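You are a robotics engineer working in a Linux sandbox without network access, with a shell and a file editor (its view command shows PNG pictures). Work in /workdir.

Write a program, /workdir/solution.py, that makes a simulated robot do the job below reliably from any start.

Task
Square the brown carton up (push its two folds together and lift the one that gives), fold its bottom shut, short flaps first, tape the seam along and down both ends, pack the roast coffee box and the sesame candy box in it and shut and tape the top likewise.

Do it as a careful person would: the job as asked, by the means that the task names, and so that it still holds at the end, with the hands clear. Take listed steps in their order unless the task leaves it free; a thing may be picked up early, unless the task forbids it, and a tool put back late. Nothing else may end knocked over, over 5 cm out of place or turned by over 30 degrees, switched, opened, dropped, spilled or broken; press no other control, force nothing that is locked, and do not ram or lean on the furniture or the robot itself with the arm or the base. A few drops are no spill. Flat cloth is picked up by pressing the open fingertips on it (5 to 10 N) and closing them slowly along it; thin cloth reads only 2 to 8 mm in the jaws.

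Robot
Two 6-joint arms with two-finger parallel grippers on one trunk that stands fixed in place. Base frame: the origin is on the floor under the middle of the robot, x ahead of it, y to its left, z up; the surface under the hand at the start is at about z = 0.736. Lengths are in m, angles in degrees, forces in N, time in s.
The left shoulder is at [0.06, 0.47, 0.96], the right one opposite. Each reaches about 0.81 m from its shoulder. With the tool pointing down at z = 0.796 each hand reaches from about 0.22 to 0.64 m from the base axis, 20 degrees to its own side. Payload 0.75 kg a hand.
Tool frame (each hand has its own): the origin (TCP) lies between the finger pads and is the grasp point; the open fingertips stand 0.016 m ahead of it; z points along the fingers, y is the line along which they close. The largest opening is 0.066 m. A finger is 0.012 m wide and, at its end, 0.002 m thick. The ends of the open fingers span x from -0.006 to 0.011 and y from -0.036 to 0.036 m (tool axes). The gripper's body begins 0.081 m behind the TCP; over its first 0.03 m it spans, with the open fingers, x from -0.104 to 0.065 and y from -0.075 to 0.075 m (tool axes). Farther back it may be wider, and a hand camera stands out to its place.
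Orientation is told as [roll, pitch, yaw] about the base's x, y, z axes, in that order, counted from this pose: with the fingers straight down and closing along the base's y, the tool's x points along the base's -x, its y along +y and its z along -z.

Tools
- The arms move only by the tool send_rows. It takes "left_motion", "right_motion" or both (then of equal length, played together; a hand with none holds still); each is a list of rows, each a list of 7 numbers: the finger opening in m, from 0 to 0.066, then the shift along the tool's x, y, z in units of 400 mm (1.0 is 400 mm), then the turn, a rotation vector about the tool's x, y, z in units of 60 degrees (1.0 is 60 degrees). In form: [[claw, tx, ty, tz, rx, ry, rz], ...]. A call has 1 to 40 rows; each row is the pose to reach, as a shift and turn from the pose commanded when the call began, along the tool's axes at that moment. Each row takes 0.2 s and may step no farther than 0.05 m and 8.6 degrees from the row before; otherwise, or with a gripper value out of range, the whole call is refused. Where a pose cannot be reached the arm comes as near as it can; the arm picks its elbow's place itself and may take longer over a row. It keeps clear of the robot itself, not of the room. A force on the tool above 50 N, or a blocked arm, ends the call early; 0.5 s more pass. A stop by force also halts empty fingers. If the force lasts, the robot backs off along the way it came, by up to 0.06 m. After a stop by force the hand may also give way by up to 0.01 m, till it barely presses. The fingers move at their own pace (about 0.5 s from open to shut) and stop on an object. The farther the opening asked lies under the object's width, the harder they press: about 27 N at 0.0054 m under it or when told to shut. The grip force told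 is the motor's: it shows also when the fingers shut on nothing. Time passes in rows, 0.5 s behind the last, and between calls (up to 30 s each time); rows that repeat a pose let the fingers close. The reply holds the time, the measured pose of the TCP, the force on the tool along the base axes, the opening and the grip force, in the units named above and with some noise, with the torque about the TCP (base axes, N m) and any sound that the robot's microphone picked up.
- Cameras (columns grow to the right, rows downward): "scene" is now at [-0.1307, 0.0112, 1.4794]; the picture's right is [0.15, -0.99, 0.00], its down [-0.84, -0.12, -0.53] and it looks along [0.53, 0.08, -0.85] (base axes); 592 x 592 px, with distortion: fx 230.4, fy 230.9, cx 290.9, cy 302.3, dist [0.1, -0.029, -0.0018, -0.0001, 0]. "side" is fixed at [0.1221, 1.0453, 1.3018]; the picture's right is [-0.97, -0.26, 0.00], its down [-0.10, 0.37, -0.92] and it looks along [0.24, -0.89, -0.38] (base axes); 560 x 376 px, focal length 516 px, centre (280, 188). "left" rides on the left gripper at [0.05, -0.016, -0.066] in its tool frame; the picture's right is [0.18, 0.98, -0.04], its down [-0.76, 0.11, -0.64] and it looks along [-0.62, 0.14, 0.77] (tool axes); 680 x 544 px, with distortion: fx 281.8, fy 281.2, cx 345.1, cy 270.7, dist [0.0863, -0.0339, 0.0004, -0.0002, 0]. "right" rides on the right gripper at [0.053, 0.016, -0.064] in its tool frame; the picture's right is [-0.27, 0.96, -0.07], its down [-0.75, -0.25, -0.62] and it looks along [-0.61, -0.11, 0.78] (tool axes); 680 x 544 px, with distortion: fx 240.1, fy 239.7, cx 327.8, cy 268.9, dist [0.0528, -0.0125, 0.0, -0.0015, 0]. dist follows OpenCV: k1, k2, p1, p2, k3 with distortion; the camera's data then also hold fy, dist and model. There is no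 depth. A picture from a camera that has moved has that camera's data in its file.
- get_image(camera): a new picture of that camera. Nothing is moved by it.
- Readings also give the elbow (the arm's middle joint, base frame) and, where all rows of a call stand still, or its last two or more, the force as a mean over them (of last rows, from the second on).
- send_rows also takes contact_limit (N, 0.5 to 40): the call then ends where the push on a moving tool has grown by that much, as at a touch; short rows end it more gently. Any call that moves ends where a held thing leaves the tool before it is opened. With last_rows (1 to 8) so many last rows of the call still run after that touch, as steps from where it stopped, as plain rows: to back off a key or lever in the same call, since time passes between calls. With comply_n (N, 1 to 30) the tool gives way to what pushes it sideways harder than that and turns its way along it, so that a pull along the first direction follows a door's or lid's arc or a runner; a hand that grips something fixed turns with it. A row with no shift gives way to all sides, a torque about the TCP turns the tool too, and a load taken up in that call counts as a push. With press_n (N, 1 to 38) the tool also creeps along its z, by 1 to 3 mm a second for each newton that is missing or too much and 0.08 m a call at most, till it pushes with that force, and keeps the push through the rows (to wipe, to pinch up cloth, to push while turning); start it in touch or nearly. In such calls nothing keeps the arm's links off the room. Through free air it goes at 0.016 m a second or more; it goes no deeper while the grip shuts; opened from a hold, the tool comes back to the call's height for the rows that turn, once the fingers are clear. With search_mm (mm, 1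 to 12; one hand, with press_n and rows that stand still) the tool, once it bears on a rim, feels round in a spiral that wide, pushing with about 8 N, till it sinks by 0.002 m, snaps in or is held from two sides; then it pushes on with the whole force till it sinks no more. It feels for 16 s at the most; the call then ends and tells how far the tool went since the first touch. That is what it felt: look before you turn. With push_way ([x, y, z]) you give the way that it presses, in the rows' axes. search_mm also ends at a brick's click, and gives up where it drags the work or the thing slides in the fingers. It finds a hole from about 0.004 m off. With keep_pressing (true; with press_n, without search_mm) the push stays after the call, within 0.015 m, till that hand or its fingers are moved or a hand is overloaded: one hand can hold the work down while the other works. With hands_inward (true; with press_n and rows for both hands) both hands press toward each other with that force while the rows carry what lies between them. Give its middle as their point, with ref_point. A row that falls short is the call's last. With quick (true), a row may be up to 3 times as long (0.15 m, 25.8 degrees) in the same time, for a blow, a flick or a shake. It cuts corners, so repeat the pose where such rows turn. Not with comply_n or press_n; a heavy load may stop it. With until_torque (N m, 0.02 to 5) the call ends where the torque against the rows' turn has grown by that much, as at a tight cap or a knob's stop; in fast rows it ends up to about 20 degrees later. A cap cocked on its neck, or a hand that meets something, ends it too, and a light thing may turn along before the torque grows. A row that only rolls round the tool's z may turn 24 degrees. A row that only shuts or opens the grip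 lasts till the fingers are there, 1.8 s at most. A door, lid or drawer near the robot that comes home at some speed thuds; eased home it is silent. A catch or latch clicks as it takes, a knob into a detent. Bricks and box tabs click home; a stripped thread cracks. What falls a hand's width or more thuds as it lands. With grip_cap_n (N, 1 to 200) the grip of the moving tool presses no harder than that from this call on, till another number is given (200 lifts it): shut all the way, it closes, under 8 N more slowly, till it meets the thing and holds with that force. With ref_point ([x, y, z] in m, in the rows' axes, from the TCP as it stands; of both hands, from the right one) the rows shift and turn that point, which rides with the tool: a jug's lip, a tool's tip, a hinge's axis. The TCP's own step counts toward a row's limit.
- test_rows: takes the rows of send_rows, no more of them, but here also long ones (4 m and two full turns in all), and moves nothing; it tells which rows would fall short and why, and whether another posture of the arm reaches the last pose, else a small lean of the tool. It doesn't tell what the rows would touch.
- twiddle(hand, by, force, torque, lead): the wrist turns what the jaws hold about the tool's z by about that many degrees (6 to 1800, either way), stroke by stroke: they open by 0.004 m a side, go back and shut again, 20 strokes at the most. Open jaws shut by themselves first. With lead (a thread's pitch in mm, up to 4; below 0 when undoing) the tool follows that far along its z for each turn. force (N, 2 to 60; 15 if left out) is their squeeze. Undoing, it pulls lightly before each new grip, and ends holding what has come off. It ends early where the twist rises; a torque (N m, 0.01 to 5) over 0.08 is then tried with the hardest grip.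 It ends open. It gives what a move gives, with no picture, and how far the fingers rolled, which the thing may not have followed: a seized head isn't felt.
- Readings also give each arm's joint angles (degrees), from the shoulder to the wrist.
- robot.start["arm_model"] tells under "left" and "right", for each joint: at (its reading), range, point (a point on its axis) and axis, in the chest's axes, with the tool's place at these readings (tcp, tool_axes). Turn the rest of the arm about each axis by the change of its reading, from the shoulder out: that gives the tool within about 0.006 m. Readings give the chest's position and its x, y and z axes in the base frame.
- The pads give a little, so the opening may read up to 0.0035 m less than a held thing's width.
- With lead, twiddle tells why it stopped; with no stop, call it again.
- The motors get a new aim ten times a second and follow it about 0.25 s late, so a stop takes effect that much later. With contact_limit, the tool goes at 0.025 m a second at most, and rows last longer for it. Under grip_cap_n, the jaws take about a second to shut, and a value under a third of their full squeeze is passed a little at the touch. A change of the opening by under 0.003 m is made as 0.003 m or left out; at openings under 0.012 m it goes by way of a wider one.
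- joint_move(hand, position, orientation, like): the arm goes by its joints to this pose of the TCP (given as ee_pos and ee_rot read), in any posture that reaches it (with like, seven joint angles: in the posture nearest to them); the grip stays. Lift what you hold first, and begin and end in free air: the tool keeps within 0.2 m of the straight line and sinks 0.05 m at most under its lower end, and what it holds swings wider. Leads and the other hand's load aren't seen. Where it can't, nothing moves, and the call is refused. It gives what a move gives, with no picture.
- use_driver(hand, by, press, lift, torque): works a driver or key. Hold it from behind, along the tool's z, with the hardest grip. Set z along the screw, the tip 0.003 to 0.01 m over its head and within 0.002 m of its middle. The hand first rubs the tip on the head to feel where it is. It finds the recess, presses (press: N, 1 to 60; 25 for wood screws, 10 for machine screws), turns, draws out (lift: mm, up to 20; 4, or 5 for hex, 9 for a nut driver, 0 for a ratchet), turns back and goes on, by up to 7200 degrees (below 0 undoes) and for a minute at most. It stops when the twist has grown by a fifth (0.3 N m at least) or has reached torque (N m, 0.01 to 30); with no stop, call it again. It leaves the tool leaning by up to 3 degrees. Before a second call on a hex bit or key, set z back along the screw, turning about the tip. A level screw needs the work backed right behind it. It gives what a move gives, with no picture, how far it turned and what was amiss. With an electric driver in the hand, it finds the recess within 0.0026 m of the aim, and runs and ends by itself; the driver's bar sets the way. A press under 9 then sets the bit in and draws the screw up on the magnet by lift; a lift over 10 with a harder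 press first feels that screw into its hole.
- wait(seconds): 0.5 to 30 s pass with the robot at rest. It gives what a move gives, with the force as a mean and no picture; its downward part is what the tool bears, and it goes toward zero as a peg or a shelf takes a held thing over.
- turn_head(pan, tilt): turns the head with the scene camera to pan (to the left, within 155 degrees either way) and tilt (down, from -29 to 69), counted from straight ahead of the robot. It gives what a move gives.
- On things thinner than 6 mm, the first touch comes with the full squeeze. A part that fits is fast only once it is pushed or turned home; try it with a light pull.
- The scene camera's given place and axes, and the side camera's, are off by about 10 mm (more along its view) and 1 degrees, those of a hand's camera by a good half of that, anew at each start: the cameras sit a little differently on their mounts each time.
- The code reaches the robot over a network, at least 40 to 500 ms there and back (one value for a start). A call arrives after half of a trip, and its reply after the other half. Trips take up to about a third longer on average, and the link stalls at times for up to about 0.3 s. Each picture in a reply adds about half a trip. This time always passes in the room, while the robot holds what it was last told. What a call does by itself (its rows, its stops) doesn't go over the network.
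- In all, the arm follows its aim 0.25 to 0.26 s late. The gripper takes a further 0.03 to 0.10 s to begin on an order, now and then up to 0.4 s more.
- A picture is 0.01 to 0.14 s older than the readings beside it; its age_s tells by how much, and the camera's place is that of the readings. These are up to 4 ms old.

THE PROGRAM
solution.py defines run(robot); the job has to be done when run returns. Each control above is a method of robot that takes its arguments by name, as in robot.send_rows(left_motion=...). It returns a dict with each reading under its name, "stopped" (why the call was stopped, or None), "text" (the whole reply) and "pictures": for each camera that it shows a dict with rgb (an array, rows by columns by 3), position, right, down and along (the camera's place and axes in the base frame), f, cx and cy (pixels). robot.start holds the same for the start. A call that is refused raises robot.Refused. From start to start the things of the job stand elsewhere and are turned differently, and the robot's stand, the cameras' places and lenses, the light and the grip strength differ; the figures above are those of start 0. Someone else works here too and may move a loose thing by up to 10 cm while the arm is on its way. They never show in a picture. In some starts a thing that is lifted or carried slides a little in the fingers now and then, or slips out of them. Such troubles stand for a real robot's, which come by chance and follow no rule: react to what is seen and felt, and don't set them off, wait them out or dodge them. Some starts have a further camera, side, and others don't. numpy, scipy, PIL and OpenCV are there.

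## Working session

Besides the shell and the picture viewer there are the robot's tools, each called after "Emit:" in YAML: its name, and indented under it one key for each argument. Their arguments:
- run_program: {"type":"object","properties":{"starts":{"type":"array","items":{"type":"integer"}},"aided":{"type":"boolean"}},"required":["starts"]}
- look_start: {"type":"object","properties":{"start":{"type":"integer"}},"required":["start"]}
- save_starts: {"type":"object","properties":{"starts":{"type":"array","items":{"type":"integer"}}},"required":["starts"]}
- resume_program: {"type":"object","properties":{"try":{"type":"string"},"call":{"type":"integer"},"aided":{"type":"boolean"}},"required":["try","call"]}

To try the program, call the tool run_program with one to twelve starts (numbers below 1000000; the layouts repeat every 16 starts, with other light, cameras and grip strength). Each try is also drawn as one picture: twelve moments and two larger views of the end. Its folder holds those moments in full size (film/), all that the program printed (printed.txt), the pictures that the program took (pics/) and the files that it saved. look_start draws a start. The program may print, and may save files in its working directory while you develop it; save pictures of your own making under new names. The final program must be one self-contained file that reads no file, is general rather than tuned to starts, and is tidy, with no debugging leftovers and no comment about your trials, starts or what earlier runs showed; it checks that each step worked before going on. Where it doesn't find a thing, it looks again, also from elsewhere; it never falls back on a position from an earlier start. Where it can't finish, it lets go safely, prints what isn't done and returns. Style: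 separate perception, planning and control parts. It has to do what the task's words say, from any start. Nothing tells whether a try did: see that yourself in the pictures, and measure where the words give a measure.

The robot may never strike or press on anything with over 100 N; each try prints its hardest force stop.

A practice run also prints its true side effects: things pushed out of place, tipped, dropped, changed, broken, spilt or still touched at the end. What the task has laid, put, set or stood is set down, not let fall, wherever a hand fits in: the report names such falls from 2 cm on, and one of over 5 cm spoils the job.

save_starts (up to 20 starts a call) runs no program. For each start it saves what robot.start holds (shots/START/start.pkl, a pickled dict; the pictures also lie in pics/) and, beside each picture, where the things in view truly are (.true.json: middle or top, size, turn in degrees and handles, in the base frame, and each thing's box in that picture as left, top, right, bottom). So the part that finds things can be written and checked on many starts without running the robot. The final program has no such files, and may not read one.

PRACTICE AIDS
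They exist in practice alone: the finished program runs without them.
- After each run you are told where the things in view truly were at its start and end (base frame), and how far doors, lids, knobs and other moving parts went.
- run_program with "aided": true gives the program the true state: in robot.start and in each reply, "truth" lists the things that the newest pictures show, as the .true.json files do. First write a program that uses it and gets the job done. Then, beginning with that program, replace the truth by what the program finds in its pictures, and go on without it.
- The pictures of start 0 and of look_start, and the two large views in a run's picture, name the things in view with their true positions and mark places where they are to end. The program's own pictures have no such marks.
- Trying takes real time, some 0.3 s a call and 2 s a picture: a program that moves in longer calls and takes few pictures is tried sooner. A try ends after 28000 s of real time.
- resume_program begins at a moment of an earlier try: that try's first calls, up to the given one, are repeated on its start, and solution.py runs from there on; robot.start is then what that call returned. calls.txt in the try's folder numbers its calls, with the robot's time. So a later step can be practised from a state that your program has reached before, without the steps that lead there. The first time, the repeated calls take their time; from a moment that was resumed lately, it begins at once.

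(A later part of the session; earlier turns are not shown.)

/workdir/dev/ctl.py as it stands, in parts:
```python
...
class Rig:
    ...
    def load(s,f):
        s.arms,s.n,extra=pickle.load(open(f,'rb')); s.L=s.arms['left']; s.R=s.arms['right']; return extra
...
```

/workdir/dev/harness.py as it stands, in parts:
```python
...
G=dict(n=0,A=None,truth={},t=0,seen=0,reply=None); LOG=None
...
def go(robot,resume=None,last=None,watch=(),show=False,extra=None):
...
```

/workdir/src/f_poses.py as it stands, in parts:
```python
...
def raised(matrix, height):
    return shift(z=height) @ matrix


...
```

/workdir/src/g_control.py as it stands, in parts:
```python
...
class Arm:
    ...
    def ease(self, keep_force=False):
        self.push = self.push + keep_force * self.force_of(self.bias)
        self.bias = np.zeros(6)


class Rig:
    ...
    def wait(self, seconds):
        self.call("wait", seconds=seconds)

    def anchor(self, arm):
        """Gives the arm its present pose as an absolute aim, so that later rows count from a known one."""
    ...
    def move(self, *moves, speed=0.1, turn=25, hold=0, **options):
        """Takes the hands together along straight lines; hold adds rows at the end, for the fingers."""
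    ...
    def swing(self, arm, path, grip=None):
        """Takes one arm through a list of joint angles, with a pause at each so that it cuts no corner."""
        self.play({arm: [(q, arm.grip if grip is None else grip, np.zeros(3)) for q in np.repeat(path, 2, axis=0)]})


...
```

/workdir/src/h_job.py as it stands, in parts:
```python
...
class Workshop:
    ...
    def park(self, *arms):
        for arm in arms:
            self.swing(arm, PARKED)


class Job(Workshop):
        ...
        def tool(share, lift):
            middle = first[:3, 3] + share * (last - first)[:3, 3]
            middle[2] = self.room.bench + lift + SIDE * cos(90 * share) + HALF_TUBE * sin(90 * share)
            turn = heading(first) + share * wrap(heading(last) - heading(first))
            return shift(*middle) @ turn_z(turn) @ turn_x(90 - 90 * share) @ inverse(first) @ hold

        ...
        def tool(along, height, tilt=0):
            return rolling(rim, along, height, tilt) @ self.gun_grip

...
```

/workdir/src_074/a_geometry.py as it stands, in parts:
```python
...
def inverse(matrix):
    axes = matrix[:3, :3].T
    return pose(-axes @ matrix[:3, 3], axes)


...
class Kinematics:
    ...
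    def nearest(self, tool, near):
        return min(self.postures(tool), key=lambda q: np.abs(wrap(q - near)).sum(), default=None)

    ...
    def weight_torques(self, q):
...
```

Emit:
run_program:
  starts: [0,4,10,11,13,14,15,9]
  aided: true

```text
start 0: the program ran to its end; ended at 214 s after 126 calls; force stops 0; side effects: none; picture: runs/077_start0/film.png
truly, at the start (base frame, m): brown carton middle [0.424, -0.119, 0.738], turned -112.0 degrees; roast coffee box middle [0.576, 0.081, 0.768], turned -14.0 degrees; brown carton inside top [0.383, -0.102, 0.815], turned -112.0 degrees; sesame candy box middle [0.372, 0.085, 0.758], turned -21.0 degrees; brown carton back wall middle [0.366, -0.257, 0.747], turned to 178.0 degrees (shut 90.0, open 0.0); brown carton back bottom flap middle [0.284, -0.223, 0.747], turned to 0.0 degrees (shut 90.0, open 0.0); brown carton back top flap middle [0.449, -0.291, 0.747], turned to 0.0 degrees (shut 90.0, open 0.0); brown carton front bottom flap middle [0.342, -0.085, 0.738], turned to 0.0 degrees (shut 90.0, open 0.0); brown carton left wall middle [0.437, -0.086, 0.744], turned to 2.0 degrees (shut 90.0, open 0.0); brown carton left bottom flap middle [0.359, -0.054, 0.744], turned to 0.0 degrees (shut 90.0, open 0.0); brown carton front top flap middle [0.506, -0.153, 0.738], turned to 0.0 degrees (shut 90.0, open 0.0); brown carton left top flap middle [0.516, -0.119, 0.744], turned to 0.0 degrees (shut 90.0, open 0.0); yellow lantern pane middle [0.6, 0.912, 0.791], turned -97.0 degrees; red tape gun middle [0.418, -0.532, 0.765], turned -29.0 degrees; carton leaflet middle [0.728, -0.26, 0.869], turned -95.0 degrees; red lantern pane middle [0.652, 0.905, 0.791], turned -97.0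 degrees
truly, at the end (base frame, m): brown carton middle [0.424, -0.119, 0.738], turned -112.0 degrees; roast coffee box middle [0.617, 0.08, 0.768], turned -15.0 degrees; brown carton inside top [0.383, -0.102, 0.815], turned -112.0 degrees; sesame candy box middle [0.405, 0.42, 0.758], turned -8.0 degrees; red tape gun middle [0.418, -0.532, 0.765], turned -29.0 degrees; brown carton right top flap middle [0.431, -0.322, 0.741], turned to -0.0 degrees (shut 90.0, open 0.0)
truly, parts that move: brown carton back wall turns from 90 (shut) to 0 (open) degrees: 178 at the start, 178 to 178 on the way, 178 at the end; brown carton back bottom flap turns from 90 (shut) to 0 (open) degrees: 0 at the start, 0 to 0 on the way, 0 at the end; brown carton back top flap turns from 90 (shut) to 0 (open) degrees: 0 at the start, 0 to 0 on the way, 0 at the end; brown carton front bottom flap turns from 90 (shut) to 0 (open) degrees: 0 at the start, 0 to 0 on the way, 0 at the end; brown carton left wall turns from 90 (shut) to 0 (open) degrees: 2 at the start, 2 to 2 on the way, 2 at the end; brown carton left bottom flap turns from 90 (shut) to 0 (open) degrees: 0 at the start, 0 to 0 on the way, 0 at the end; brown carton front top flap turns from 90 (shut) to 0 (open) degrees: 0 at the start, 0 to 0 on the way, 0 at the end; brown carton left top flap turns from 90 (shut) to 0 (open) degrees: 0 at the start, 0 to 0 on the way, 0 at the end
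cal 58, 88 Trouble: the fingers came down on something
103 Trouble: the fingers missed the roast coffee box
119 Trouble: the fingers missed the roast coffee box
FAIL room Failure('the fingers missed the roast coffee box') 126 [155, 661, 209, 180, 20]

start 4: the program ran to its end; ended at 202 s after 116 calls; force stops 0; side effects: none; picture: runs/077_start4/film.png
truly, at the start (base frame, m): brown carton middle [0.535, -0.14, 0.744], turned -99.0 degrees; roast coffee box middle [0.572, 0.075, 0.771], turned 53.0 degrees; brown carton inside top [0.491, -0.133, 0.821], turned -99.0 degrees; sesame candy box middle [0.411, 0.188, 0.761], turned -169.0 degrees; brown carton back bottom flap middle [0.424, -0.274, 0.754], turned to 0.0 degrees (shut 90.0, open 0.0); brown carton right bottom flap middle [0.422, -0.309, 0.747], turned to -0.0 degrees (shut 90.0, open 0.0); brown carton back wall middle [0.512, -0.288, 0.754], turned to 178.0 degrees (shut 90.0, open 0.0); brown carton front bottom flap middle [0.447, -0.126, 0.744], turned to 0.0 degrees (shut 90.0, open 0.0); brown carton left bottom flap middle [0.457, -0.092, 0.751], turned to 0.0 degrees (shut 90.0, open 0.0); red tape gun middle [0.46, -0.447, 0.772], turned -39.0 degrees; brown carton back top flap middle [0.599, -0.302, 0.754], turned to 0.0 degrees (shut 90.0, open 0.0); brown carton left wall middle [0.541, -0.105, 0.751], turned to 2.0 degrees (shut 90.0, open 0.0); brown carton front top flap middle [0.623, -0.154, 0.744], turned to 0.0 degrees (shut 90.0, open 0.0); brown carton left top flap middle [0.625, -0.119, 0.751], turned to 0.0 degrees (shut 90.0, open 0.0); carton leaflet middle [0.778, -0.331, 0.875], turned -100.0 degrees; yellow lantern pane middle [0.598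, 0.924, 0.805], turned -96.0 degrees
truly, at the end (base frame, m): brown carton middle [0.543, -0.139, 0.744], turned -102.0 degrees; roast coffee box middle [0.542, 0.383, 0.771], turned 135.0 degrees; brown carton inside top [0.499, -0.13, 0.821], turned -102.0 degrees; sesame candy box middle [0.401, 0.426, 0.761], turned 173.0 degrees; paper paste jar middle [0.907, 0.387, 0.78], turned -55.0 degrees; red tape gun middle [0.46, -0.447, 0.772], turned -39.0 degrees; brown carton right bottom flap middle [0.421, -0.303, 0.747], turned to -0.0 degrees (shut 90.0, open 0.0)
truly, parts that move: brown carton back bottom flap turns from 90 (shut) to 0 (open) degrees: 0 at the start, 0 to 0 on the way, 0 at the end; brown carton right bottom flap turns from 90 (shut) to 0 (open) degrees: -0 at the start, -0 to -0 on the way, -0 at the end; brown carton back wall turns from 90 (shut) to 0 (open) degrees: 178 at the start, 178 to 178 on the way, 178 at the end; brown carton front bottom flap turns from 90 (shut) to 0 (open) degrees: 0 at the start, 0 to 0 on the way, 0 at the end; brown carton left bottom flap turns from 90 (shut) to 0 (open) degrees: 0 at the start, 0 to 0 on the way, 0 at the end; brown carton back top flap turns from 90 (shut) to 0 (open) degrees: 0 at the start, 0 to 0 on the way, 0 at the end; brown carton left wall turns from 90 (shut) to 0 (open) degrees: 2 at the start, 2 to 2 on the way, 2 at the end; brown carton front top flap turns from 90 (shut) to 0 (open) degrees: 0 at the start, 0 to 0 on the way, 0 at the end
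cal 59, room 116,

start 10: the program ran to its end; ended at 158 s after 98 calls; force stops 0; side effects: none; picture: runs/077_start10/film.png
truly, at the start (base frame, m): brown carton middle [0.313, 0.001, 0.746], turned -93.0 degrees; roast coffee box middle [0.466, 0.203, 0.773], turned -127.0 degrees; brown carton inside top [0.269, 0.003, 0.823], turned -93.0 degrees; sesame candy box middle [0.344, 0.19, 0.764], turned -109.0 degrees; brown carton front top flap middle [0.402, -0.004, 0.746], turned to 0.0 degrees (shut 90.0, open 0.0); brown carton left wall middle [0.315, 0.036, 0.753], turned to 2.0 degrees (shut 90.0, open 0.0); brown carton left top flap middle [0.4, 0.032, 0.753], turned to 0.0 degrees (shut 90.0, open 0.0); brown carton back wall middle [0.306, -0.149, 0.756], turned to 178.0 degrees (shut 90.0, open 0.0); brown carton back top flap middle [0.395, -0.153, 0.756], turned to 0.0 degrees (shut 90.0, open 0.0); brown carton front bottom flap middle [0.225, 0.005, 0.746], turned to 0.0 degrees (shut 90.0, open 0.0); brown carton left bottom flap middle [0.23, 0.04, 0.753], turned to 0.0 degrees (shut 90.0, open 0.0); brown carton back bottom flap middle [0.217, -0.145, 0.756], turned to 0.0 degrees (shut 90.0, open 0.0); carton leaflet middle [0.656, -0.028, 0.877], turned -97.0 degrees
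truly, at the end (base frame, m): brown carton middle [0.313, 0.001, 0.746], turned -93.0 degrees; roast coffee box middle [0.338, 0.359, 0.773], turned 158.0 degrees; brown carton inside top [0.269, 0.003, 0.823], turned -93.0 degrees; sesame candy box middle [0.338, 0.509, 0.764], turned 8.0 degrees; red tape gun middle [0.498, -0.454, 0.774], turned -27.0 degrees
truly, parts that move: brown carton front top flap turns from 90 (shut) to 0 (open) degrees: 0 at the start, 0 to 0 on the way, 0 at the end; brown carton left wall turns from 90 (shut) to 0 (open) degrees: 2 at the start, 2 to 2 on the way, 2 at the end; brown carton left top flap turns from 90 (shut) to 0 (open) degrees: 0 at the start, 0 to 0 on the way, 0 at the end; brown carton back wall turns from 90 (shut) to 0 (open) degrees: 178 at the start, 178 to 178 on the way, 178 at the end; brown carton back top flap turns from 90 (shut) to 0 (open) degrees: 0 at the start, 0 to 0 on the way, 0 at the end; brown carton front bottom flap turns from 90 (shut) to 0 (open) degrees: 0 at the start, 0 to 0 on the way, 0 at the end; brown carton left bottom flap turns from 90 (shut) to 0 (open) degrees: 0 at the start, 0 to 0 on the way, 0 at the end; brown carton back bottom flap turns from 90 (shut) to 0 (open) degrees: 0 at the start, 0 to 0 on the way, 0 at the end
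cal 58, room 98,

start 11: the program ran to its end; ended at 174 s after 106 calls; force stops 0; side effects: none; picture: runs/077_start11/film.png
truly, at the start (base frame, m): brown carton middle [0.49, -0.174, 0.734], turned -79.0 degrees; roast coffee box middle [0.435, 0.082, 0.763], turned 145.0 degrees; brown carton inside top [0.446, -0.183, 0.81], turned -79.0 degrees; sesame candy box middle [0.325, 0.111, 0.752], turned 56.0 degrees; brown carton left bottom flap middle [0.4, -0.155, 0.74], turned to 0.0 degrees (shut 90.0, open 0.0); brown carton front bottom flap middle [0.403, -0.191, 0.734], turned to 0.0 degrees (shut 90.0, open 0.0); brown carton back bottom flap middle [0.43, -0.338, 0.743], turned to 0.0 degrees (shut 90.0, open 0.0); brown carton left wall middle [0.484, -0.14, 0.74], turned to 2.0 degrees (shut 90.0, open 0.0); brown carton right bottom flap middle [0.44, -0.372, 0.736], turned to -0.0 degrees (shut 90.0, open 0.0); brown carton back wall middle [0.518, -0.322, 0.743], turned to 178.0 degrees (shut 90.0, open 0.0); brown carton left top flap middle [0.567, -0.124, 0.74], turned to 0.0 degrees (shut 90.0, open 0.0); brown carton front top flap middle [0.577, -0.158, 0.734], turned to 0.0 degrees (shut 90.0, open 0.0); brown carton back top flap middle [0.605, -0.305, 0.743], turned to 0.0 degrees (shut 90.0, open 0.0); red tape gun middle [0.512, -0.513, 0.761], turned -25.0 degrees
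truly, at the end (base frame, m): brown carton middle [0.49, -0.174, 0.734], turned -79.0 degrees; roast coffee box middle [0.503, 0.048, 0.763], turned 145.0 degrees; brown carton inside top [0.446, -0.183, 0.81], turned -79.0 degrees; sesame candy box middle [0.325, 0.111, 0.752], turned 56.0 degrees; red tape gun middle [0.512, -0.513, 0.761], turned -25.0 degrees; brown carton right bottom flap middle [0.44, -0.372, 0.736], turned to -0.0 degrees (shut 90.0, open 0.0); brown carton back bottom flap middle [0.43, -0.338, 0.743], turned to 0.0 degrees (shut 90.0, open 0.0)
truly, parts that move: brown carton left bottom flap turns from 90 (shut) to 0 (open) degrees: 0 at the start, 0 to 0 on the way, 0 at the end; brown carton front bottom flap turns from 90 (shut) to 0 (open) degrees: 0 at the start, 0 to 0 on the way, 0 at the end; brown carton back bottom flap turns from 90 (shut) to 0 (open) degrees: 0 at the start, 0 to 0 on the way, 0 at the end; brown carton left wall turns from 90 (shut) to 0 (open) degrees: 2 at the start, 2 to 2 on the way, 2 at the end; brown carton right bottom flap turns from 90 (shut) to 0 (open) degrees: -0 at the start, -0 to -0 on the way, -0 at the end; brown carton back wall turns from 90 (shut) to 0 (open) degrees: 178 at the start, 178 to 178 on the way, 178 at the end; brown carton left top flap turns from 90 (shut) to 0 (open) degrees: 0 at the start, 0 to 0 on the way, 0 at the end; brown carton front top flap turns from 90 (shut) to 0 (open) degrees: 0 at the start, 0 to 0 on the way, 0 at the end
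cal 58, STOP 71 take_box:178<set_aside:209<make_room:155 stopped in row 4 (left hand): the force on the tool changed by as much as was asked; the commanded pose now lies on the row's line, as far along as the tool got
72 Trouble: stopped in row 4 (left hand): the force on the tool changed by as much as was asked; the c
86 Trouble: the fingers came down on something
100 Trouble: the fingers came down on something
FAIL room Stopped('the fingers came down on something') 106 [155, 661, 209, 178]

start 13: the program ran to its end; ended at 148 s after 98 calls; force stops 0; side effects: none; picture: runs/077_start13/film.png
truly, at the start (base frame, m): brown carton middle [0.439, 0.001, 0.751], turned -82.0 degrees; roast coffee box middle [0.279, 0.153, 0.779], turned -69.0 degrees; brown carton inside top [0.394, -0.005, 0.828], turned -82.0 degrees; sesame candy box middle [0.445, 0.181, 0.769], turned 12.0 degrees; brown carton back bottom flap middle [0.371, -0.16, 0.76], turned to 0.0 degrees (shut 90.0, open 0.0); brown carton back wall middle [0.459, -0.148, 0.76], turned to 178.0 degrees (shut 90.0, open 0.0); brown carton right bottom flap middle [0.38, -0.194, 0.754], turned to -0.0 degrees (shut 90.0, open 0.0); brown carton front bottom flap middle [0.351, -0.011, 0.751], turned to 0.0 degrees (shut 90.0, open 0.0); brown carton back top flap middle [0.547, -0.135, 0.76], turned to 0.0 degrees (shut 90.0, open 0.0); brown carton left bottom flap middle [0.35, 0.024, 0.758], turned to 0.0 degrees (shut 90.0, open 0.0); brown carton left wall middle [0.434, 0.036, 0.758], turned to 2.0 degrees (shut 90.0, open 0.0); brown carton front top flap middle [0.527, 0.013, 0.751], turned to 0.0 degrees (shut 90.0, open 0.0); brown carton left top flap middle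 [0.518, 0.047, 0.758], turned to 0.0 degrees (shut 90.0, open 0.0); red tape gun middle [0.445, -0.438, 0.779], turned 41.0 degrees; carton leaflet middle [0.727, -0.175, 0.882], turned -90.0 degrees
truly, at the end (base frame, m): brown carton middle [0.439, 0.001, 0.751], turned -82.0 degrees; roast coffee box middle [0.328, 0.415, 0.779], turned -12.0 degrees; brown carton inside top [0.394, -0.005, 0.828], turned -82.0 degrees; sesame candy box middle [0.496, 0.515, 0.769], turned 6.0 degrees; paper paste jar middle [0.829, 0.493, 0.784], turned -111.0 degrees; red tape gun middle [0.445, -0.438, 0.779], turned 41.0 degrees
truly, parts that move: brown carton back bottom flap turns from 90 (shut) to 0 (open) degrees: 0 at the start, 0 to 0 on the way, 0 at the end; brown carton back wall turns from 90 (shut) to 0 (open) degrees: 178 at the start, 178 to 178 on the way, 178 at the end; brown carton right bottom flap turns from 90 (shut) to 0 (open) degrees: -0 at the start, -0 to -0 on the way, -0 at the end; brown carton front bottom flap turns from 90 (shut) to 0 (open) degrees: 0 at the start, 0 to 0 on the way, 0 at the end; brown carton back top flap turns from 90 (shut) to 0 (open) degrees: 0 at the start, 0 to 0 on the way, 0 at the end; brown carton left bottom flap turns from 90 (shut) to 0 (open) degrees: 0 at the start, 0 to 0 on the way, 0 at the end; brown carton left wall turns from 90 (shut) to 0 (open) degrees: 2 at the start, 2 to 2 on the way, 2 at the end; brown carton front top flap turns from 90 (shut) to 0 (open) degrees: 0 at the start, 0 to 0 on the way, 0 at the end
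cal 58, room 98,

start 14: the program ran to its end; ended at 204 s after 98 calls; force stops 0; side effects: none; picture: runs/077_start14/film.png
truly, at the start (base frame, m): brown carton middle [0.327, -0.134, 0.738], turned -95.0 degrees; roast coffee box middle [0.301, 0.06, 0.766], turned -4.0 degrees; brown carton inside top [0.282, -0.13, 0.814], turned -95.0 degrees; sesame candy box middle [0.468, -0.005, 0.756], turned -4.0 degrees; brown carton back top flap middle [0.402, -0.291, 0.747], turned to 0.0 degrees (shut 90.0, open 0.0); brown carton back wall middle [0.314, -0.283, 0.747], turned to 178.0 degrees (shut 90.0, open 0.0); brown carton front top flap middle [0.415, -0.141, 0.738], turned to 0.0 degrees (shut 90.0, open 0.0); brown carton back bottom flap middle [0.225, -0.275, 0.747], turned to 0.0 degrees (shut 90.0, open 0.0); brown carton left top flap middle [0.415, -0.106, 0.744], turned to 0.0 degrees (shut 90.0, open 0.0); brown carton left wall middle [0.33, -0.099, 0.744], turned to 2.0 degrees (shut 90.0, open 0.0); brown carton front bottom flap middle [0.238, -0.126, 0.738], turned to 0.0 degrees (shut 90.0, open 0.0); brown carton left bottom flap middle [0.245, -0.091, 0.744], turned to 0.0 degrees (shut 90.0, open 0.0); red tape gun middle [0.432, -0.59, 0.765], turned -2.0 degrees; carton leaflet middle [0.775, -0.166, 0.869], turned -89.0 degrees
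truly, at the end (base frame, m): roast coffee box middle [0.611, 0.315, 0.766], turned -15.0 degrees; brown carton inside top [0.282, -0.13, 0.814], turned -95.0 degrees; sesame candy box middle [0.321, 0.328, 0.756], turned -30.0 degrees; red tape gun middle [0.432, -0.59, 0.765], turned -2.0 degrees; brown carton left bottom flap middle [0.245, -0.091, 0.744], turned to 0.0 degrees (shut 90.0, open 0.0); brown carton left wall middle [0.33, -0.099, 0.744], turned to 2.0 degrees (shut 90.0, open 0.0); brown carton right top flap middle [0.395, -0.325, 0.74], turned to -0.0 degrees (shut 90.0, open 0.0)
truly, parts that move: brown carton back top flap turns from 90 (shut) to 0 (open) degrees: 0 at the start, 0 to 0 on the way, 0 at the end; brown carton back wall turns from 90 (shut) to 0 (open) degrees: 178 at the start, 178 to 178 on the way, 178 at the end; brown carton front top flap turns from 90 (shut) to 0 (open) degrees: 0 at the start, 0 to 0 on the way, 0 at the end; brown carton back bottom flap turns from 90 (shut) to 0 (open) degrees: 0 at the start, 0 to 0 on the way, 0 at the end; brown carton left top flap turns from 90 (shut) to 0 (open) degrees: 0 at the start, 0 to 0 on the way, 0 at the end; brown carton left wall turns from 90 (shut) to 0 (open) degrees: 2 at the start, 2 to 2 on the way, 2 at the end; brown carton front bottom flap turns from 90 (shut) to 0 (open) degrees: 0 at the start, 0 to 0 on the way, 0 at the end; brown carton left bottom flap turns from 90 (shut) to 0 (open) degrees: 0 at the start, 0 to 0 on the way, 0 at the end
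cal 58, room 98,

start 15: the program ran to its end; ended at 165 s after 113 calls; force stops 0; side effects: none; picture: runs/077_start15/film.png
truly, at the start (base frame, m): brown carton middle [0.38, -0.028, 0.747], turned -83.0 degrees; roast coffee box middle [0.384, 0.143, 0.776], turned -139.0 degrees; brown carton inside top [0.335, -0.034, 0.824], turned -83.0 degrees; sesame candy box middle [0.259, 0.225, 0.766], turned 88.0 degrees; brown carton front bottom flap middle [0.292, -0.039, 0.747], turned to 0.0 degrees (shut 90.0, open 0.0); brown carton left bottom flap middle [0.291, -0.004, 0.753], turned to 0.0 degrees (shut 90.0, open 0.0); brown carton left wall middle [0.376, 0.007, 0.753], turned to 2.0 degrees (shut 90.0, open 0.0); brown carton back wall middle [0.398, -0.177, 0.756], turned to 178.0 degrees (shut 90.0, open 0.0); brown carton back bottom flap middle [0.309, -0.188, 0.756], turned to 0.0 degrees (shut 90.0, open 0.0); brown carton front top flap middle [0.468, -0.018, 0.747], turned to 0.0 degrees (shut 90.0, open 0.0); brown carton left top flap middle [0.46, 0.017, 0.753], turned to 0.0 degrees (shut 90.0, open 0.0); brown carton back top flap middle [0.486, -0.167, 0.756], turned to 0.0 degrees (shut 90.0, open 0.0); red tape gun middle [0.509, -0.432, 0.774], turned 60.0 degrees; carton leaflet middle [0.768, -0.03, 0.878], turned -80.0 degrees
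truly, at the end (base frame, m): brown carton middle [0.38, -0.028, 0.747], turned -83.0 degrees; roast coffee box middle [0.332, 0.376, 0.776], turned 161.0 degrees; brown carton inside top [0.335, -0.034, 0.824], turned -83.0 degrees; sesame candy box middle [0.362, 0.524, 0.766], turned -169.0 degrees; red tape gun middle [0.509, -0.432, 0.774], turned 60.0 degrees
truly, parts that move: brown carton front bottom flap turns from 90 (shut) to 0 (open) degrees: 0 at the start, 0 to 0 on the way, 0 at the end; brown carton left bottom flap turns from 90 (shut) to 0 (open) degrees: 0 at the start, 0 to 0 on the way, 0 at the end; brown carton left wall turns from 90 (shut) to 0 (open) degrees: 2 at the start, 2 to 2 on the way, 2 at the end; brown carton back wall turns from 90 (shut) to 0 (open) degrees: 178 at the start, 178 to 178 on the way, 178 at the end; brown carton back bottom flap turns from 90 (shut) to 0 (open) degrees: 0 at the start, 0 to 0 on the way, 0 at the end; brown carton front top flap turns from 90 (shut) to 0 (open) degrees: 0 at the start, 0 to 0 on the way, 0 at the end; brown carton left top flap turns from 90 (shut) to 0 (open) degrees: 0 at the start, 0 to 0 on the way, 0 at the end; brown carton back top flap turns from 90 (shut) to 0 (open) degrees: 0 at the start, 0 to 0 on the way, 0 at the end
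cal 58, STOP 71 take_box:178<set_aside:209<make_room:155 stopped in row 4 (left hand): the force on the tool changed by as much as was asked; the commanded pose now lies on the row's line, as far along as the tool got
72 Trouble: stopped in row 4 (left hand): the force on the tool changed by as much as was asked; the c
room 113,

start 9: the program ran to its end; ended at 171 s after 98 calls; force stops 0; side effects: none; picture: runs/077_start9/film.png
truly, at the start (base frame, m): brown carton middle [0.375, -0.104, 0.739], turned -29.0 degrees; roast coffee box middle [0.578, 0.057, 0.766], turned 120.0 degrees; brown carton inside top [0.353, -0.143, 0.816], turned -29.0 degrees; sesame candy box middle [0.268, 0.178, 0.757], turned -150.0 degrees; brown carton left bottom flap middle [0.303, -0.161, 0.746], turned to 0.0 degrees (shut 90.0, open 0.0); brown carton front bottom flap middle [0.332, -0.182, 0.739], turned to 0.0 degrees (shut 90.0, open 0.0); brown carton left wall middle [0.344, -0.087, 0.746], turned to 2.0 degrees (shut 90.0, open 0.0); brown carton back bottom flap middle [0.463, -0.254, 0.749], turned to 0.0 degrees (shut 90.0, open 0.0); brown carton back wall middle [0.506, -0.176, 0.749], turned to 178.0 degrees (shut 90.0, open 0.0); brown carton right bottom flap middle [0.496, -0.267, 0.742], turned to -0.0 degrees (shut 90.0, open 0.0); brown carton left top flap middle [0.385, -0.012, 0.746], turned to 0.0 degrees (shut 90.0, open 0.0); brown carton front top flap middle [0.418, -0.026, 0.739], turned to 0.0 degrees (shut 90.0, open 0.0); yellow lantern pane middle [0.364, 0.954, 0.797], turned -88.0 degrees; brown carton back top flap middle [0.549, -0.098, 0.749], turned to 0.0 degrees (shut 90.0, open 0.0); red lantern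 pane middle [0.419, 0.957, 0.797], turned -88.0 degrees; green lantern pane middle [0.475, 0.959, 0.797], turned -88.0 degrees
truly, at the end (base frame, m): brown carton middle [0.375, -0.104, 0.739], turned -29.0 degrees; roast coffee box middle [0.335, 0.359, 0.766], turned 157.0 degrees; brown carton inside top [0.353, -0.143, 0.816], turned -29.0 degrees; sesame candy box middle [0.423, 0.477, 0.757], turned 1.0 degrees; paper paste jar middle [0.737, 0.466, 0.775], turned -57.0 degrees; red tape gun middle [0.465, -0.517, 0.767], turned 56.0 degrees
truly, parts that move: brown carton left bottom flap turns from 90 (shut) to 0 (open) degrees: 0 at the start, 0 to 0 on the way, 0 at the end; brown carton front bottom flap turns from 90 (shut) to 0 (open) degrees: 0 at the start, 0 to 0 on the way, 0 at the end; brown carton left wall turns from 90 (shut) to 0 (open) degrees: 2 at the start, 2 to 2 on the way, 2 at the end; brown carton back bottom flap turns from 90 (shut) to 0 (open) degrees: 0 at the start, 0 to 0 on the way, 0 at the end; brown carton back wall turns from 90 (shut) to 0 (open) degrees: 178 at the start, 178 to 178 on the way, 178 at the end; brown carton right bottom flap turns from 90 (shut) to 0 (open) degrees: -0 at the start, -0 to -0 on the way, -0 at the end; brown carton left top flap turns from 90 (shut) to 0 (open) degrees: 0 at the start, 0 to 0 on the way, 0 at the end; brown carton front top flap turns from 90 (shut) to 0 (open) degrees: 0 at the start, 0 to 0 on the way, 0 at the end
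cal 58, room 98,
```

```bash
cd /workdir/dev && cat > rec.py <<'EOF'
from lib import *
def recs(run):
    R=[]
    with open(f'/workdir/runs/{run}/rec.pkl','rb') as f:
        while True:
            try: R.append(pickle.load(f))
            except EOFError: return R
EOF
python3 - <<'EOF'
from rec import *
np.set_printoptions(precision=2)
for k in (0,4,9,10,11,13,14,15):
    R=[r for r in recs(f'077_start{k}') if not r['stop']]
    for arm in('left','right'):
        A=[r for r in R if r['arm']==arm]
        dq=np.array([r['order']-r['q'] for r in A]); tf=np.array([r['F']@r['J'] for r in A]); g=np.array([r['grav'] for r in A])
        out=[]
        for j in (0,1,2,4):
            M=np.c_[-tf[:,j],-g[:,j],np.ones(len(A))]
            c,*_=np.linalg.lstsq(M,dq[:,j],rcond=None); out.append(f"j{j} {c} s{np.std(M@c-dq[:,j]):.2f}")
        print(k,arm[0],len(A),' '.join(out))
EOF
```

```text
0 l 44 j0 [ 0.4   0.   -0.17] s0.33 j1 [ 0.28  0.01 -0.78] s0.63 j2 [0.24 0.26 0.3 ] s0.24 j4 [ 0.08 -1.14 -0.36] s0.26
0 r 20 j0 [ 0.4   0.   -0.04] s0.25 j1 [-0.29  0.02 -0.57] s0.44 j2 [0.28 0.33 0.51] s0.22 j4 [-0.12 -0.08  0.03] s0.19
4 l 35 j0 [ 0.28  0.   -0.22] s0.31 j1 [ 0.27  0.03 -0.6 ] s0.59 j2 [0.29 0.4  0.57] s0.43 j4 [ 0.18 -1.74 -0.21] s0.42
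4 r 24 j0 [0.16 0.   0.04] s0.42 j1 [ 0.44  0.11 -0.16] s0.59 j2 [ 0.23  0.15 -0.06] s0.42 j4 [0.03 1.04 0.08] s0.31
9 l 34 j0 [0.08 0.   0.02] s0.30 j1 [ 0.28  0.1  -0.09] s0.63 j2 [0.13 0.35 0.51] s0.21 j4 [ 0.13  0.4  -0.01] s0.24
9 r 11 j0 [ 0.17  0.   -0.03] s0.20 j1 [ 0.35  0.08 -0.24] s0.55 j2 [0.22 0.3  0.45] s0.17 j4 [-0.02  0.17  0.04] s0.15
10 l 34 j0 [ 0.09  0.   -0.14] s0.26 j1 [ 0.47  0.01 -0.56] s0.34 j2 [ 0.29  0.   -0.37] s0.31 j4 [-0.1  -0.13 -0.08] s0.26
10 r 11 j0 [-0.16  0.    0.01] s0.22 j1 [-1.01 -0.06 -1.88] s0.47 j2 [0.28 0.59 1.32] s0.32 j4 [-0.04  0.06  0.02] s0.18
11 l 28 j0 [0.03 0.   0.14] s0.39 j1 [ 0.12 -0.03 -0.69] s0.92 j2 [ 0.31 -0.5  -2.33] s0.38 j4 [ 0.03 -0.08 -0.3 ] s0.32
11 r 20 j0 [0.28 0.   0.01] s0.29 j1 [-0.04  0.09 -0.13] s0.48 j2 [ 0.24 -0.27 -1.15] s0.39 j4 [-0.03  0.66  0.02] s0.23
13 l 34 j0 [ 0.14  0.   -0.11] s0.23 j1 [ 0.3  -0.01 -0.75] s0.39 j2 [0.32 0.25 0.2 ] s0.27 j4 [0.02 1.09 0.16] s0.26
13 r 11 j0 [ 0.09  0.   -0.05] s0.19 j1 [ 0.37 -0.01 -1.1 ] s0.57 j2 [ 0.19 -0.14 -0.74] s0.36 j4 [ 0.1   1.3  -0.12] s0.19
14 l 34 j0 [ 0.08  0.   -0.04] s0.22 j1 [ 0.31  0.06 -0.34] s0.74 j2 [ 0.2   0.12 -0.08] s0.36 j4 [-0.01  0.13 -0.15] s0.34
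14 r 11 j0 [ 0.17  0.   -0.09] s0.34 j1 [ 0.29  0.12 -0.38] s0.56 j2 [0.3  0.2  0.14] s0.21 j4 [-0.07  0.29 -0.01] s0.16
15 l 40 j0 [ 0.1   0.   -0.13] s0.31 j1 [0.41 0.15 0.69] s0.61 j2 [0.31 0.32 0.54] s0.26 j4 [-0.05  0.6  -0.07] s0.23
15 r 14 j0 [ 0.17  0.   -0.01] s0.36 j1 [-0.33  0.06 -0.57] s0.55 j2 [ 0.19  0.04 -0.31] s0.26 j4 [-0.03  0.47  0.03] s0.22
```

```bash
cd /workdir/dev && python3 - <<'EOF'
from rec import *
np.set_printoptions(precision=2)
for k in (0,4,9,10,11,13,14,15):
    R=[r for r in recs(f'077_start{k}') if not r['stop'] and r['where'].startswith(('swing','calib'))]
    for arm in('left','right'):
        A=[r for r in R if r['arm']==arm]
        dq=np.array([r['order']-r['q'] for r in A]); w=np.array([r['way'] for r in A]); g=np.array([r['grav']+np.r_[-r['w']*Z,0,0,0]@r['J'] for r in A])
        out=[]
        for j in (0,1,2):
            M=np.c_[-g[:,j],w[:,j]] if j else w[:,:1]
            c,*_=np.linalg.lstsq(M,dq[:,j],rcond=None); out.append(f"j{j} {c} s{np.std(M@c-dq[:,j]):.2f}")
        lag=np.array([r['J'][:3]@np.radians(r['aim']-r['q'])*1e3 for r in A])
        print(k,arm[0],len(A),' '.join(out),'lag',lag.mean(0).round(1),lag.std(0).round(1))
R=[r for r in recs('077_start11') if r['arm']=='left']
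for r in R: print(r['n'],r['where'][:14],'d',(r['order']-r['q'])[:3],'way',r['way'][:3],'g',r['grav'][1:3],'tf',(r['F']@r['J'])[:3],'lag',(r['J'][:3]@np.radians(r['aim']-r['q'])*1e3).round())
EOF
```

```text
0 l 18 j0 [0.14] s0.15 j1 [0.15 0.71] s0.23 j2 [0.17 0.42] s0.27 lag [ 0.5  0.8 -0.7] [1.6 1.4 2.1]
0 r 14 j0 [0.25] s0.19 j1 [0.15 0.52] s0.22 j2 [0.16 0.39] s0.20 lag [-0.4 -0.1  0.2] [1.1 1.3 0.7]
4 l 15 j0 [0.24] s0.33 j1 [0.13 0.77] s0.54 j2 [0.19 0.82] s0.58 lag [-0.5  1.3 -1.6] [3.6 3.7 6.2]
4 r 14 j0 [0.36] s0.30 j1 [0.14 0.69] s0.28 j2 [0.23 0.54] s0.33 lag [-0.4  0.  -0.3] [1.2 1.7 1.3]
9 l 14 j0 [0.25] s0.16 j1 [0.15 0.69] s0.20 j2 [0.2  0.27] s0.15 lag [-0.4  0.9 -1.4] [1.4 1.1 2.1]
9 r 11 j0 [0.18] s0.13 j1 [0.15 0.57] s0.23 j2 [0.17 0.34] s0.16 lag [-0.4 -0.1 -0.7] [1.4 1.2 1.7]
10 l 14 j0 [0.27] s0.18 j1 [0.15 0.53] s0.24 j2 [0.14 0.37] s0.38 lag [ 0.5  0.9 -0. ] [1.5 1.3 2.1]
10 r 11 j0 [0.21] s0.12 j1 [0.16 0.65] s0.23 j2 [0.17 0.49] s0.31 lag [-0.5  0.  -0.2] [0.9 0.9 1.2]
11 l 16 j0 [-0.08] s0.47 j1 [0.12 0.76] s0.64 j2 [0.16 0.74] s0.38 lag [ 0.8 -0.  -3.1] [1.6 1.6 4.7]
11 r 14 j0 [0.27] s0.19 j1 [0.13 0.39] s0.28 j2 [0.12 0.47] s0.48 lag [-0.  -0.  -1.6] [1.1 1.4 3.3]
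13 l 14 j0 [0.18] s0.19 j1 [0.13 0.47] s0.36 j2 [0.22 0.52] s0.36 lag [0.1 0.4 0. ] [1.7 1.5 4.9]
13 r 11 j0 [0.11] s0.16 j1 [0.16 0.63] s0.16 j2 [0.11 0.36] s0.35 lag [-0.3  0.2 -0.5] [1.5 1.2 1. ]
14 l 14 j0 [0.06] s0.20 j1 [0.16 0.7 ] s0.26 j2 [0.16 0.4 ] s0.32 lag [ 0.1  0.6 -0.3] [2.6 2.1 1.5]
14 r 11 j0 [0.33] s0.14 j1 [0.17 0.59] s0.25 j2 [0.1  0.43] s0.23 lag [-0.6 -0.8 -0.9] [1.1 1.  1.6]
15 l 16 j0 [0.15] s0.30 j1 [0.13 0.8 ] s0.40 j2 [0.18 0.48] s0.26 lag [ 0.5  1.4 -1.9] [1.8 1.4 2.8]
15 r 12 j0 [0.36] s0.14 j1 [0.13 0.59] s0.19 j2 [0.17 0.36] s0.25 lag [ 0.   0.3 -0.1] [1.  1.4 1.3]
4 calibrate:124 d [-0.05 -1.23  0.06] way [-1. -1.  1.] g [3.21 3.58] tf [-0.15 -0.43 -1.56] lag [-1. -2.  1.]
6 swing:97<calib d [-0.1  -0.49 -1.17] way [ 1.  1. -1.] g [7.61 3.58] tf [-0.01 -0.39  1.11] lag [ 2.  3. -1.]
9 swing:97<calib d [-0.29 -0.41 -1.49] way [-1.  1. -1.] g [8.2  3.57] tf [ 0.73 -0.34  1.5 ] lag [ 1.  1. -0.]
12 swing:97<calib d [-0.16 -0.35 -1.83] way [-1.  1. -1.] g [9.62 3.78] tf [1.45 1.03 2.26] lag [-1. -1.  0.]
15 swing:97<calib d [ 0.27 -2.64  0.37] way [ 1. -1.  1.] g [9.61 3.84] tf [-1.48  0.29 -1.59] lag [-1.  0. -3.]
18 swing:97<calib d [ 0.16 -2.38  0.1 ] way [ 1. -1.  1.] g [9.16 3.7 ] tf [ 1.61  0.13 -1.97] lag [ 1.  1. -2.]
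21 swing:97<calib d [-0.1  -1.9  -0.05] way [-1. -1.  1.] g [7.62 3.41] tf [ 1.24  0.85 -1.36] lag [-1. -1. -2.]
24 swing:97<calib d [ 0.2  -1.02 -0.17] way [ 1.  1. -1.] g [9.37 3.7 ] tf [-2.23  0.85  2.3 ] lag [ 0.  1. -1.]
27 swing:97<calib d [-0.34 -0.66 -0.01] way [-1.  1.  1.] g [9.5  3.72] tf [ 0.17 -1.95 -1.41] lag [ 1. -0.  2.]
30 swing:97<park: d [-0.25 -0.93 -0.14] way [-1. -1.  1.] g [3.18 3.59] tf [ 0.23 -0.37 -1.78] lag [-0.  1.  1.]
66 swing:97<trave d [ 0.22 -0.26 -1.49] way [ 1.  1. -1.] g [7.51 3.38] tf [ 0.2  -0.17  1.36] lag [-0.  0. -0.]
70 take_box:177<s d [-0.3  -0.56 -0.98] way [-1.  1. -1.] g [8.04 3.25] tf [0.44 1.05 2.62] lag [ 0.  1. -0.]
72 take_box:178<s d [0.  0.1 0. ] way [-1.  1. -1.] g [8.3  3.33] tf [ 0.36 -1.94 -3.18] lag [-0.  0. -1.]
73 clear_hand:642 d [-0.25 -0.65 -1.21] way [-1.    0.33 -1.  ] g [8.29 3.35] tf [-0.19  1.62  0.9 ] lag [-1.  1. -4.]
74 clear_hand:650 d [ 0.21 -0.62 -0.14] way [ 1. -1.  1.] g [7.67 3.51] tf [-0.01  0.61 -1.63] lag [ -1.   1. -14.]
77 swing:97<park: d [ 1.15 -0.43  0.26] way [-1. -1.  1.] g [3.12 3.58] tf [ 0.38 -0.18 -1.83] lag [ 3. -3. -4.]
81 swing:97<trave d [ 0.07  1.   -1.34] way [ 1.  1. -1.] g [8.49 3.61] tf [0.21 0.57 2.26] lag [  1.   2. -15.]
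85 take_box:177<s d [0.33 0.67 0.05] way [1.  1.  0.8] g [8.75 3.48] tf [ 0.03 -1.72 -1.28] lag [ -2.   1. -12.]
86 take_box:178<s d [-0.06  0.79 -1.02] way [-0.02  1.   -1.  ] g [9.01 3.44] tf [-0.2   0.36  2.31] lag [ -2.   2. -12.]
87 clear_hand:642 d [ 0.11 -1.21 -0.75] way [ 0.45 -1.   -1.  ] g [9.  3.5] tf [-0.08  1.39  0.96] lag [ -4.   3. -17.]
88 clear_hand:650 d [ 0.14 -0.95  0.1 ] way [ 1. -1.  1.] g [8.51 3.56] tf [-0.01  0.   -2.27] lag [ -1.   1. -15.]
91 swing:97<park: d [ 1.15 -0.53  0.56] way [-1. -1.  1.] g [3.13 3.58] tf [ 0.22 -0.08 -1.65] lag [ 3. -3. -5.]
95 swing:97<trave d [ 0.04  1.02 -1.66] way [ 1.  1. -1.] g [8.48 3.6 ] tf [-0.    0.82  2.39] lag [  1.   2. -13.]
99 take_box:177<s d [ 0.53  0.92 -0.86] way [1.   1.   0.04] g [8.73 3.48] tf [-0.17  0.48  1.42] lag [ -2.  -1. -13.]
100 take_box:178<s d [-0.14  0.81 -1.19] way [-0.02  1.   -1.  ] g [9.01 3.44] tf [-0.44  0.71  2.42] lag [ -2.   3. -12.]
101 clear_hand:642 d [ 0.25 -0.81 -1.35] way [ 1. -1. -1.] g [8.98 3.5 ] tf [0.18 2.49 1.55] lag [ -4.   2. -18.]
102 clear_hand:650 d [ 0.14 -0.77 -0.44] way [ 1. -1.  1.] g [8.5  3.56] tf [-0.9 -0.2 -2.2] lag [ -1.   1. -14.]
105 swing:97<park: d [ 0.95 -0.13  0.46] way [-1. -1.  1.] g [3.09 3.58] tf [ 0.47 -0.08 -1.76] lag [ 4. -1. -7.]
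```

```bash
cd /workdir && grep -h "^STOP" runs/*/log.txt | sed -E 's/^STOP [0-9]+ [^ ]+ //; s/row [0-9]+/row N/' | sort | uniq -c | cut -c1-260; for k in 8 5; do grep -B3 -A9 "^STOP" runs/076_start$k/log.txt | grep -v "^   q" | cut -c1-200; echo; done; grep -B2 -A8 "^STOP" runs/076_start9/log.txt | grep -v "^   q"| cut -c1-200
```

```text
      1 left hand out of reach, approached as far as the arm can: row N (row 4: the arm would meet the robot's body; short by 0.009 m and 0.0 degrees)
      1 left_joint angles: [-14.7, -14.9, 0.0, 94.7, 0.1, 89.6, 0.1] right_joint angles: [-42.0, -53.6, 0.0, 155.7, 36.4, 89.3, -105.9] right hand out of reach, approached as far as the arm can: row N (row 11: the arm would meet the robot's body; short by 0.00
      1 left_joint angles: [33.3, 36.7, 0.0, 103.6, -129.6, -25.0, 147.7] right_joint angles: [30.9, 37.7, 0.0, 113.3, -133.6, -58.6, -1.7] left joints allow a turn about the tool's z of: [320.0, -30.0] right joints allow a turn about the tool's z of: [170.0, 
      1 left_joint angles: [44.3, 48.4, 0.0, 79.0, -149.7, -42.6, 8.5] right_joint angles: [11.3, 20.5, 0.0, 144.9, 83.3, 22.7, -52.5] left joints allow a turn about the tool's z of: [180.0, -160.0] right joints allow a turn about the tool's z of: [220.0, -120
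      1 left_joint angles: [46.3, 23.3, 0.0, 116.2, 18.7, 45.0, -118.2] right_joint angles: [-14.9, -14.9, 0.0, 94.5, -0.1, 90.0, -0.1] left joints allow a turn about the tool's z of: [50.0, -290.0] stops so far: 1, the hardest at 57 N stopped in row N (left h
      2 stopped in row N (left hand): the force on the tool changed by as much as was asked; the commanded pose now lies on the row's line, as far along as the tool got
      5 stopped in row N (left hand): the held thing left the tool; the commanded pose is now the measured one
      1 time_s: 360.9 left_ee_pos: [0.3064, 0.0034, 0.9132] left_ee_rot: [-26.1, 7.6, 62.3] left_ft_force: [-0.5, 1.2, 0.7] left_ft_torque: [0.13, -0.08, 0.04] left_finger_gap: 0.0522 left_gripper_force: 1.7 left_joint angles: [66.1, 22.4, 0.0, 92.0, -15.7, 41
      1 time_s: 77.6 left_ee_pos: [0.3625, 0.5484, 1.122] left_ee_rot: [0.1, -10.7, 14.9] left_ft_force: [0.6, -1.0, -2.4] left_ft_torque: [0.05, -0.03, 0.06] left_finger_gap: 0.0659 left_gripper_force: 0.2 left_joint angles: [-14.4, -14.9, 0.0, 94.7, -0.2, 89
  479 755s [fold_short_flaps:397] r [392 -75 851] lag[-2  0 -2] F[7 3 0] g65.9 | l [300   1 823] lag[-1 -1  3] F[ 1 -3  1] g52.4
  480 756s [fold_short_flaps:397] r [356 -70 827] lag[ 7 -3 -2] F[1 2 1] g65.7 | l [298   1 823] lag[ 1 -2  3] F[ 1 -1  0] g52.2
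  481 757s [fold_short_flaps:397] r [355 -71 827] lag[ 7 -2 -2] F[-5 -4  1] g65.7 | l [298   0 823] lag[1 0 2] F[ 2 -4  0] g52.4
STOP 482 fold_short_flaps:399 stopped in row 3 (left hand): the held thing left the tool; the commanded pose is now the measured one
  483 761s [fold_short_flaps:399] l [279  44 984] lag[-1  1 -9] F[ 2 -6 -1] g51.7
  484 762s [fold_short_flaps:400] r [357 -70 828] lag[ 5 -3 -3] F[0 2 0] g65.7
  485 763s [fold_short_flaps:400] r [363 -71 830] lag[-1 -2 -5] F[-3 -1  1] g65.5
  486 764s [fold_short_flaps:400] r [363 -71 830] lag[-1 -2 -5] F[-4 -2  2] g65.5
done short2: call 487 t=765
== long2
  488 768s [swing:97<travel:103<take_flaps:329] l [284  87 946] lag[ 0  2 -8] F[ 2 -4 -2] g44.6
491 see_carton [take_flaps:330<fold_long_flaps:410] [ 0.389 -0.062  0.781] h-25.1 tilt0 c92 [ 96  95 -46 -12] err [ 0 -2  0][ 0 -2  1][ 2 -2  0][ 1 -2  1] | bbf=90 btf=-13 bw=93 fbf=90 ftf=-47 lbf=90 

  312 530s [fold_short_flaps:397] r [409 -81 944] lag[-14  11  -5] F[9 3 2] g66.1 | l [301   4 913] lag[2 0 3] F[-1  0 -2] g52.6
  313 532s [fold_short_flaps:397] r [359 -66 911] lag[ 7 -3  4] F[6 5 1] g65.9 | l [302   5 913] lag[1 0 3] F[ 0 -2 -3] g52.6
  314 532s [fold_short_flaps:397] r [359 -65 913] lag[ 8 -3  2] F[3 4 0] g65.9 | l [303   4 913] lag[1 0 3] F[ 0 -1 -2] g52.6
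STOP 315 fold_short_flaps:399 stopped in row 3 (left hand): the held thing left the tool; the commanded pose is now the measured one
  316 537s [fold_short_flaps:399] l [ 282   48 1079] lag[  1   2 -14] F[-1  0 -3] g51.8
  317 538s [fold_short_flaps:400] r [360 -64 924] lag[ 6 -4 -9] F[-2  1 -1] g65.7
  318 539s [fold_short_flaps:400] r [367 -68 925] lag[ -1  -1 -10] F[-5 -4  1] g65.9
  319 540s [fold_short_flaps:400] r [367 -68 924] lag[-1  0 -9] F[-5 -2  3] g65.9
done short: call 320 t=541
== long
  321 544s [swing:97<travel:103<take_flaps:329] l [ 288   91 1038] lag[ 0  0 -9] F[ 1 -4  0] g44.8
324 see_carton [take_flaps:330<fold_long_flaps:410] [ 0.389 -0.064  0.871] h-26.3 tilt0 c89 [ 94  96 -42 -12] err [ 2 -3  1][ 1 -3  1][ 1 -4  2][ 1 -3  2] | bbf=-12 btf=2 bw=91 fbf=-47 ftf=1 lbf=88 lt

  89 155s [take_box:179<set_aside:209<make_room:155] l [268 180 765] lag[ 2 -1  1] F[0 1 1] g46.7
  90 157s [take_box:183<set_aside:209<make_room:155] l [271 177 807] lag[-2  2 -1] F[ 0  1 -5] g46.7
STOP 91 swing:97<travel:103<put_box:196 stopped in row 24 (left hand): the held thing left the tool; the commanded pose is now the measured one
  92 164s [swing:97<travel:103<put_box:196] l [425 479 806] lag[-1  0  0] F[0 1 1] g0.9
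92 Trouble: stopped in row 24 (left hand): the held thing left the tool; the commanded pose is now the
  93 165s [clear_hand:642<let_go:655<make_room:155] l [426 479 806] lag[-2  0  0] F[2 0 0] g0.9
  94 167s [clear_hand:650<let_go:655<make_room:155] l [411 479 879] lag[-4  0 -6] F[ 1  1 -3] g0.9
  95 168s [clear_hand:642<let_go:655<make_room:155] r [ 371 -551 1133] lag[-1  0 -6] F[-2  2 -2] g66.1
  96 170s [clear_hand:650<let_go:655<make_room:155] r [ 353 -546 1202] lag[ 2  0 -6] F[-4  2 -4] g66.1
  97 172s [swing:97<park:107<let_go:655] l [ 357  548 1128] lag[ 2  0 -7] F[ 1  0 -3] g0.9
```

```bash
cd /workdir && grep "^done" runs/076_start5/log.txt | tr '\n' ' '; cat > solution.py <<'EOF'
import sys; sys.path.insert(0,'/workdir/dev')
from harness import *
S={}
res=Rig.resumed
def resumed(R,orders):
    for a in R.arms: S[a.name]=(a.q.copy(),a.reading.copy(),S.get('prev'+a.name))
    return res(R,orders)
Rig.resumed=resumed
play=Rig.play
def play2(R,tracks,**o):
    for a in R.arms: S['prev'+a.name]=(a.order_q.copy(),a.q.copy())
    return play(R,tracks,**o)
Rig.play=play2
A=np.array([10.,0,90,0,80,0]); B=np.array([20.,15,80,5,70,10])
def measure(J):
    R=J.rig
    for a in R.arms:
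        q0,sent0,(po,pq)=S[a.name]; T=[]
        for i in range(2):
            t=[]
            R.swing(a,[A]); R.swing(a,[B]); R.wait(.5); t.append(a.q); R.swing(a,[2*B-A]); R.swing(a,[B]); R.wait(.5); t.append(a.q)
            T.append(a.told.tool(np.mean(t,0))); R.anchor(a)
        true=a.told.nearest(T[0]@inverse(T[1])@sent0,q0)
        print(a.name,'true-read',true-q0,'sag',-a.SAG*a.told.weight_torques(q0),'prev order-q',po-pq,'moved',q0-pq)
def extra(J):
    R=J.rig
    R.move(J.right.to(raised(J.right.aim,0.15))); J.right.ease()
    J.park(J.left,J.right)
    measure(J)
    for way in (A,2*B-A):
        R.swing(J.right,[way]); R.swing(J.right,[B]); R.swing(J.left,[way]); R.swing(J.left,[B])
        try: R.move(J.left.to(raised(J.left.aim,0.05 if way is A else -0.05)),contact_limit=0.5); print('no stop')
        except Stopped as e: print(G['reply']['text'][-300:]); measure(J)
def run(robot): go(robot,resume='076_start5/splay0',last='short',extra=extra)
EOF
```

```text
done cal: call 58 t=106 done room: call 112 t=190 done open: call 233 t=376 done stand: call 250 t=410 done square: call 267 t=450 done splay0: call 285 t=490 done short: call 320 t=541 done long: call 358 t=605 done gun: call 373 t=634 done tape: call 411 t=697 done back: call 418 t=712 
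```

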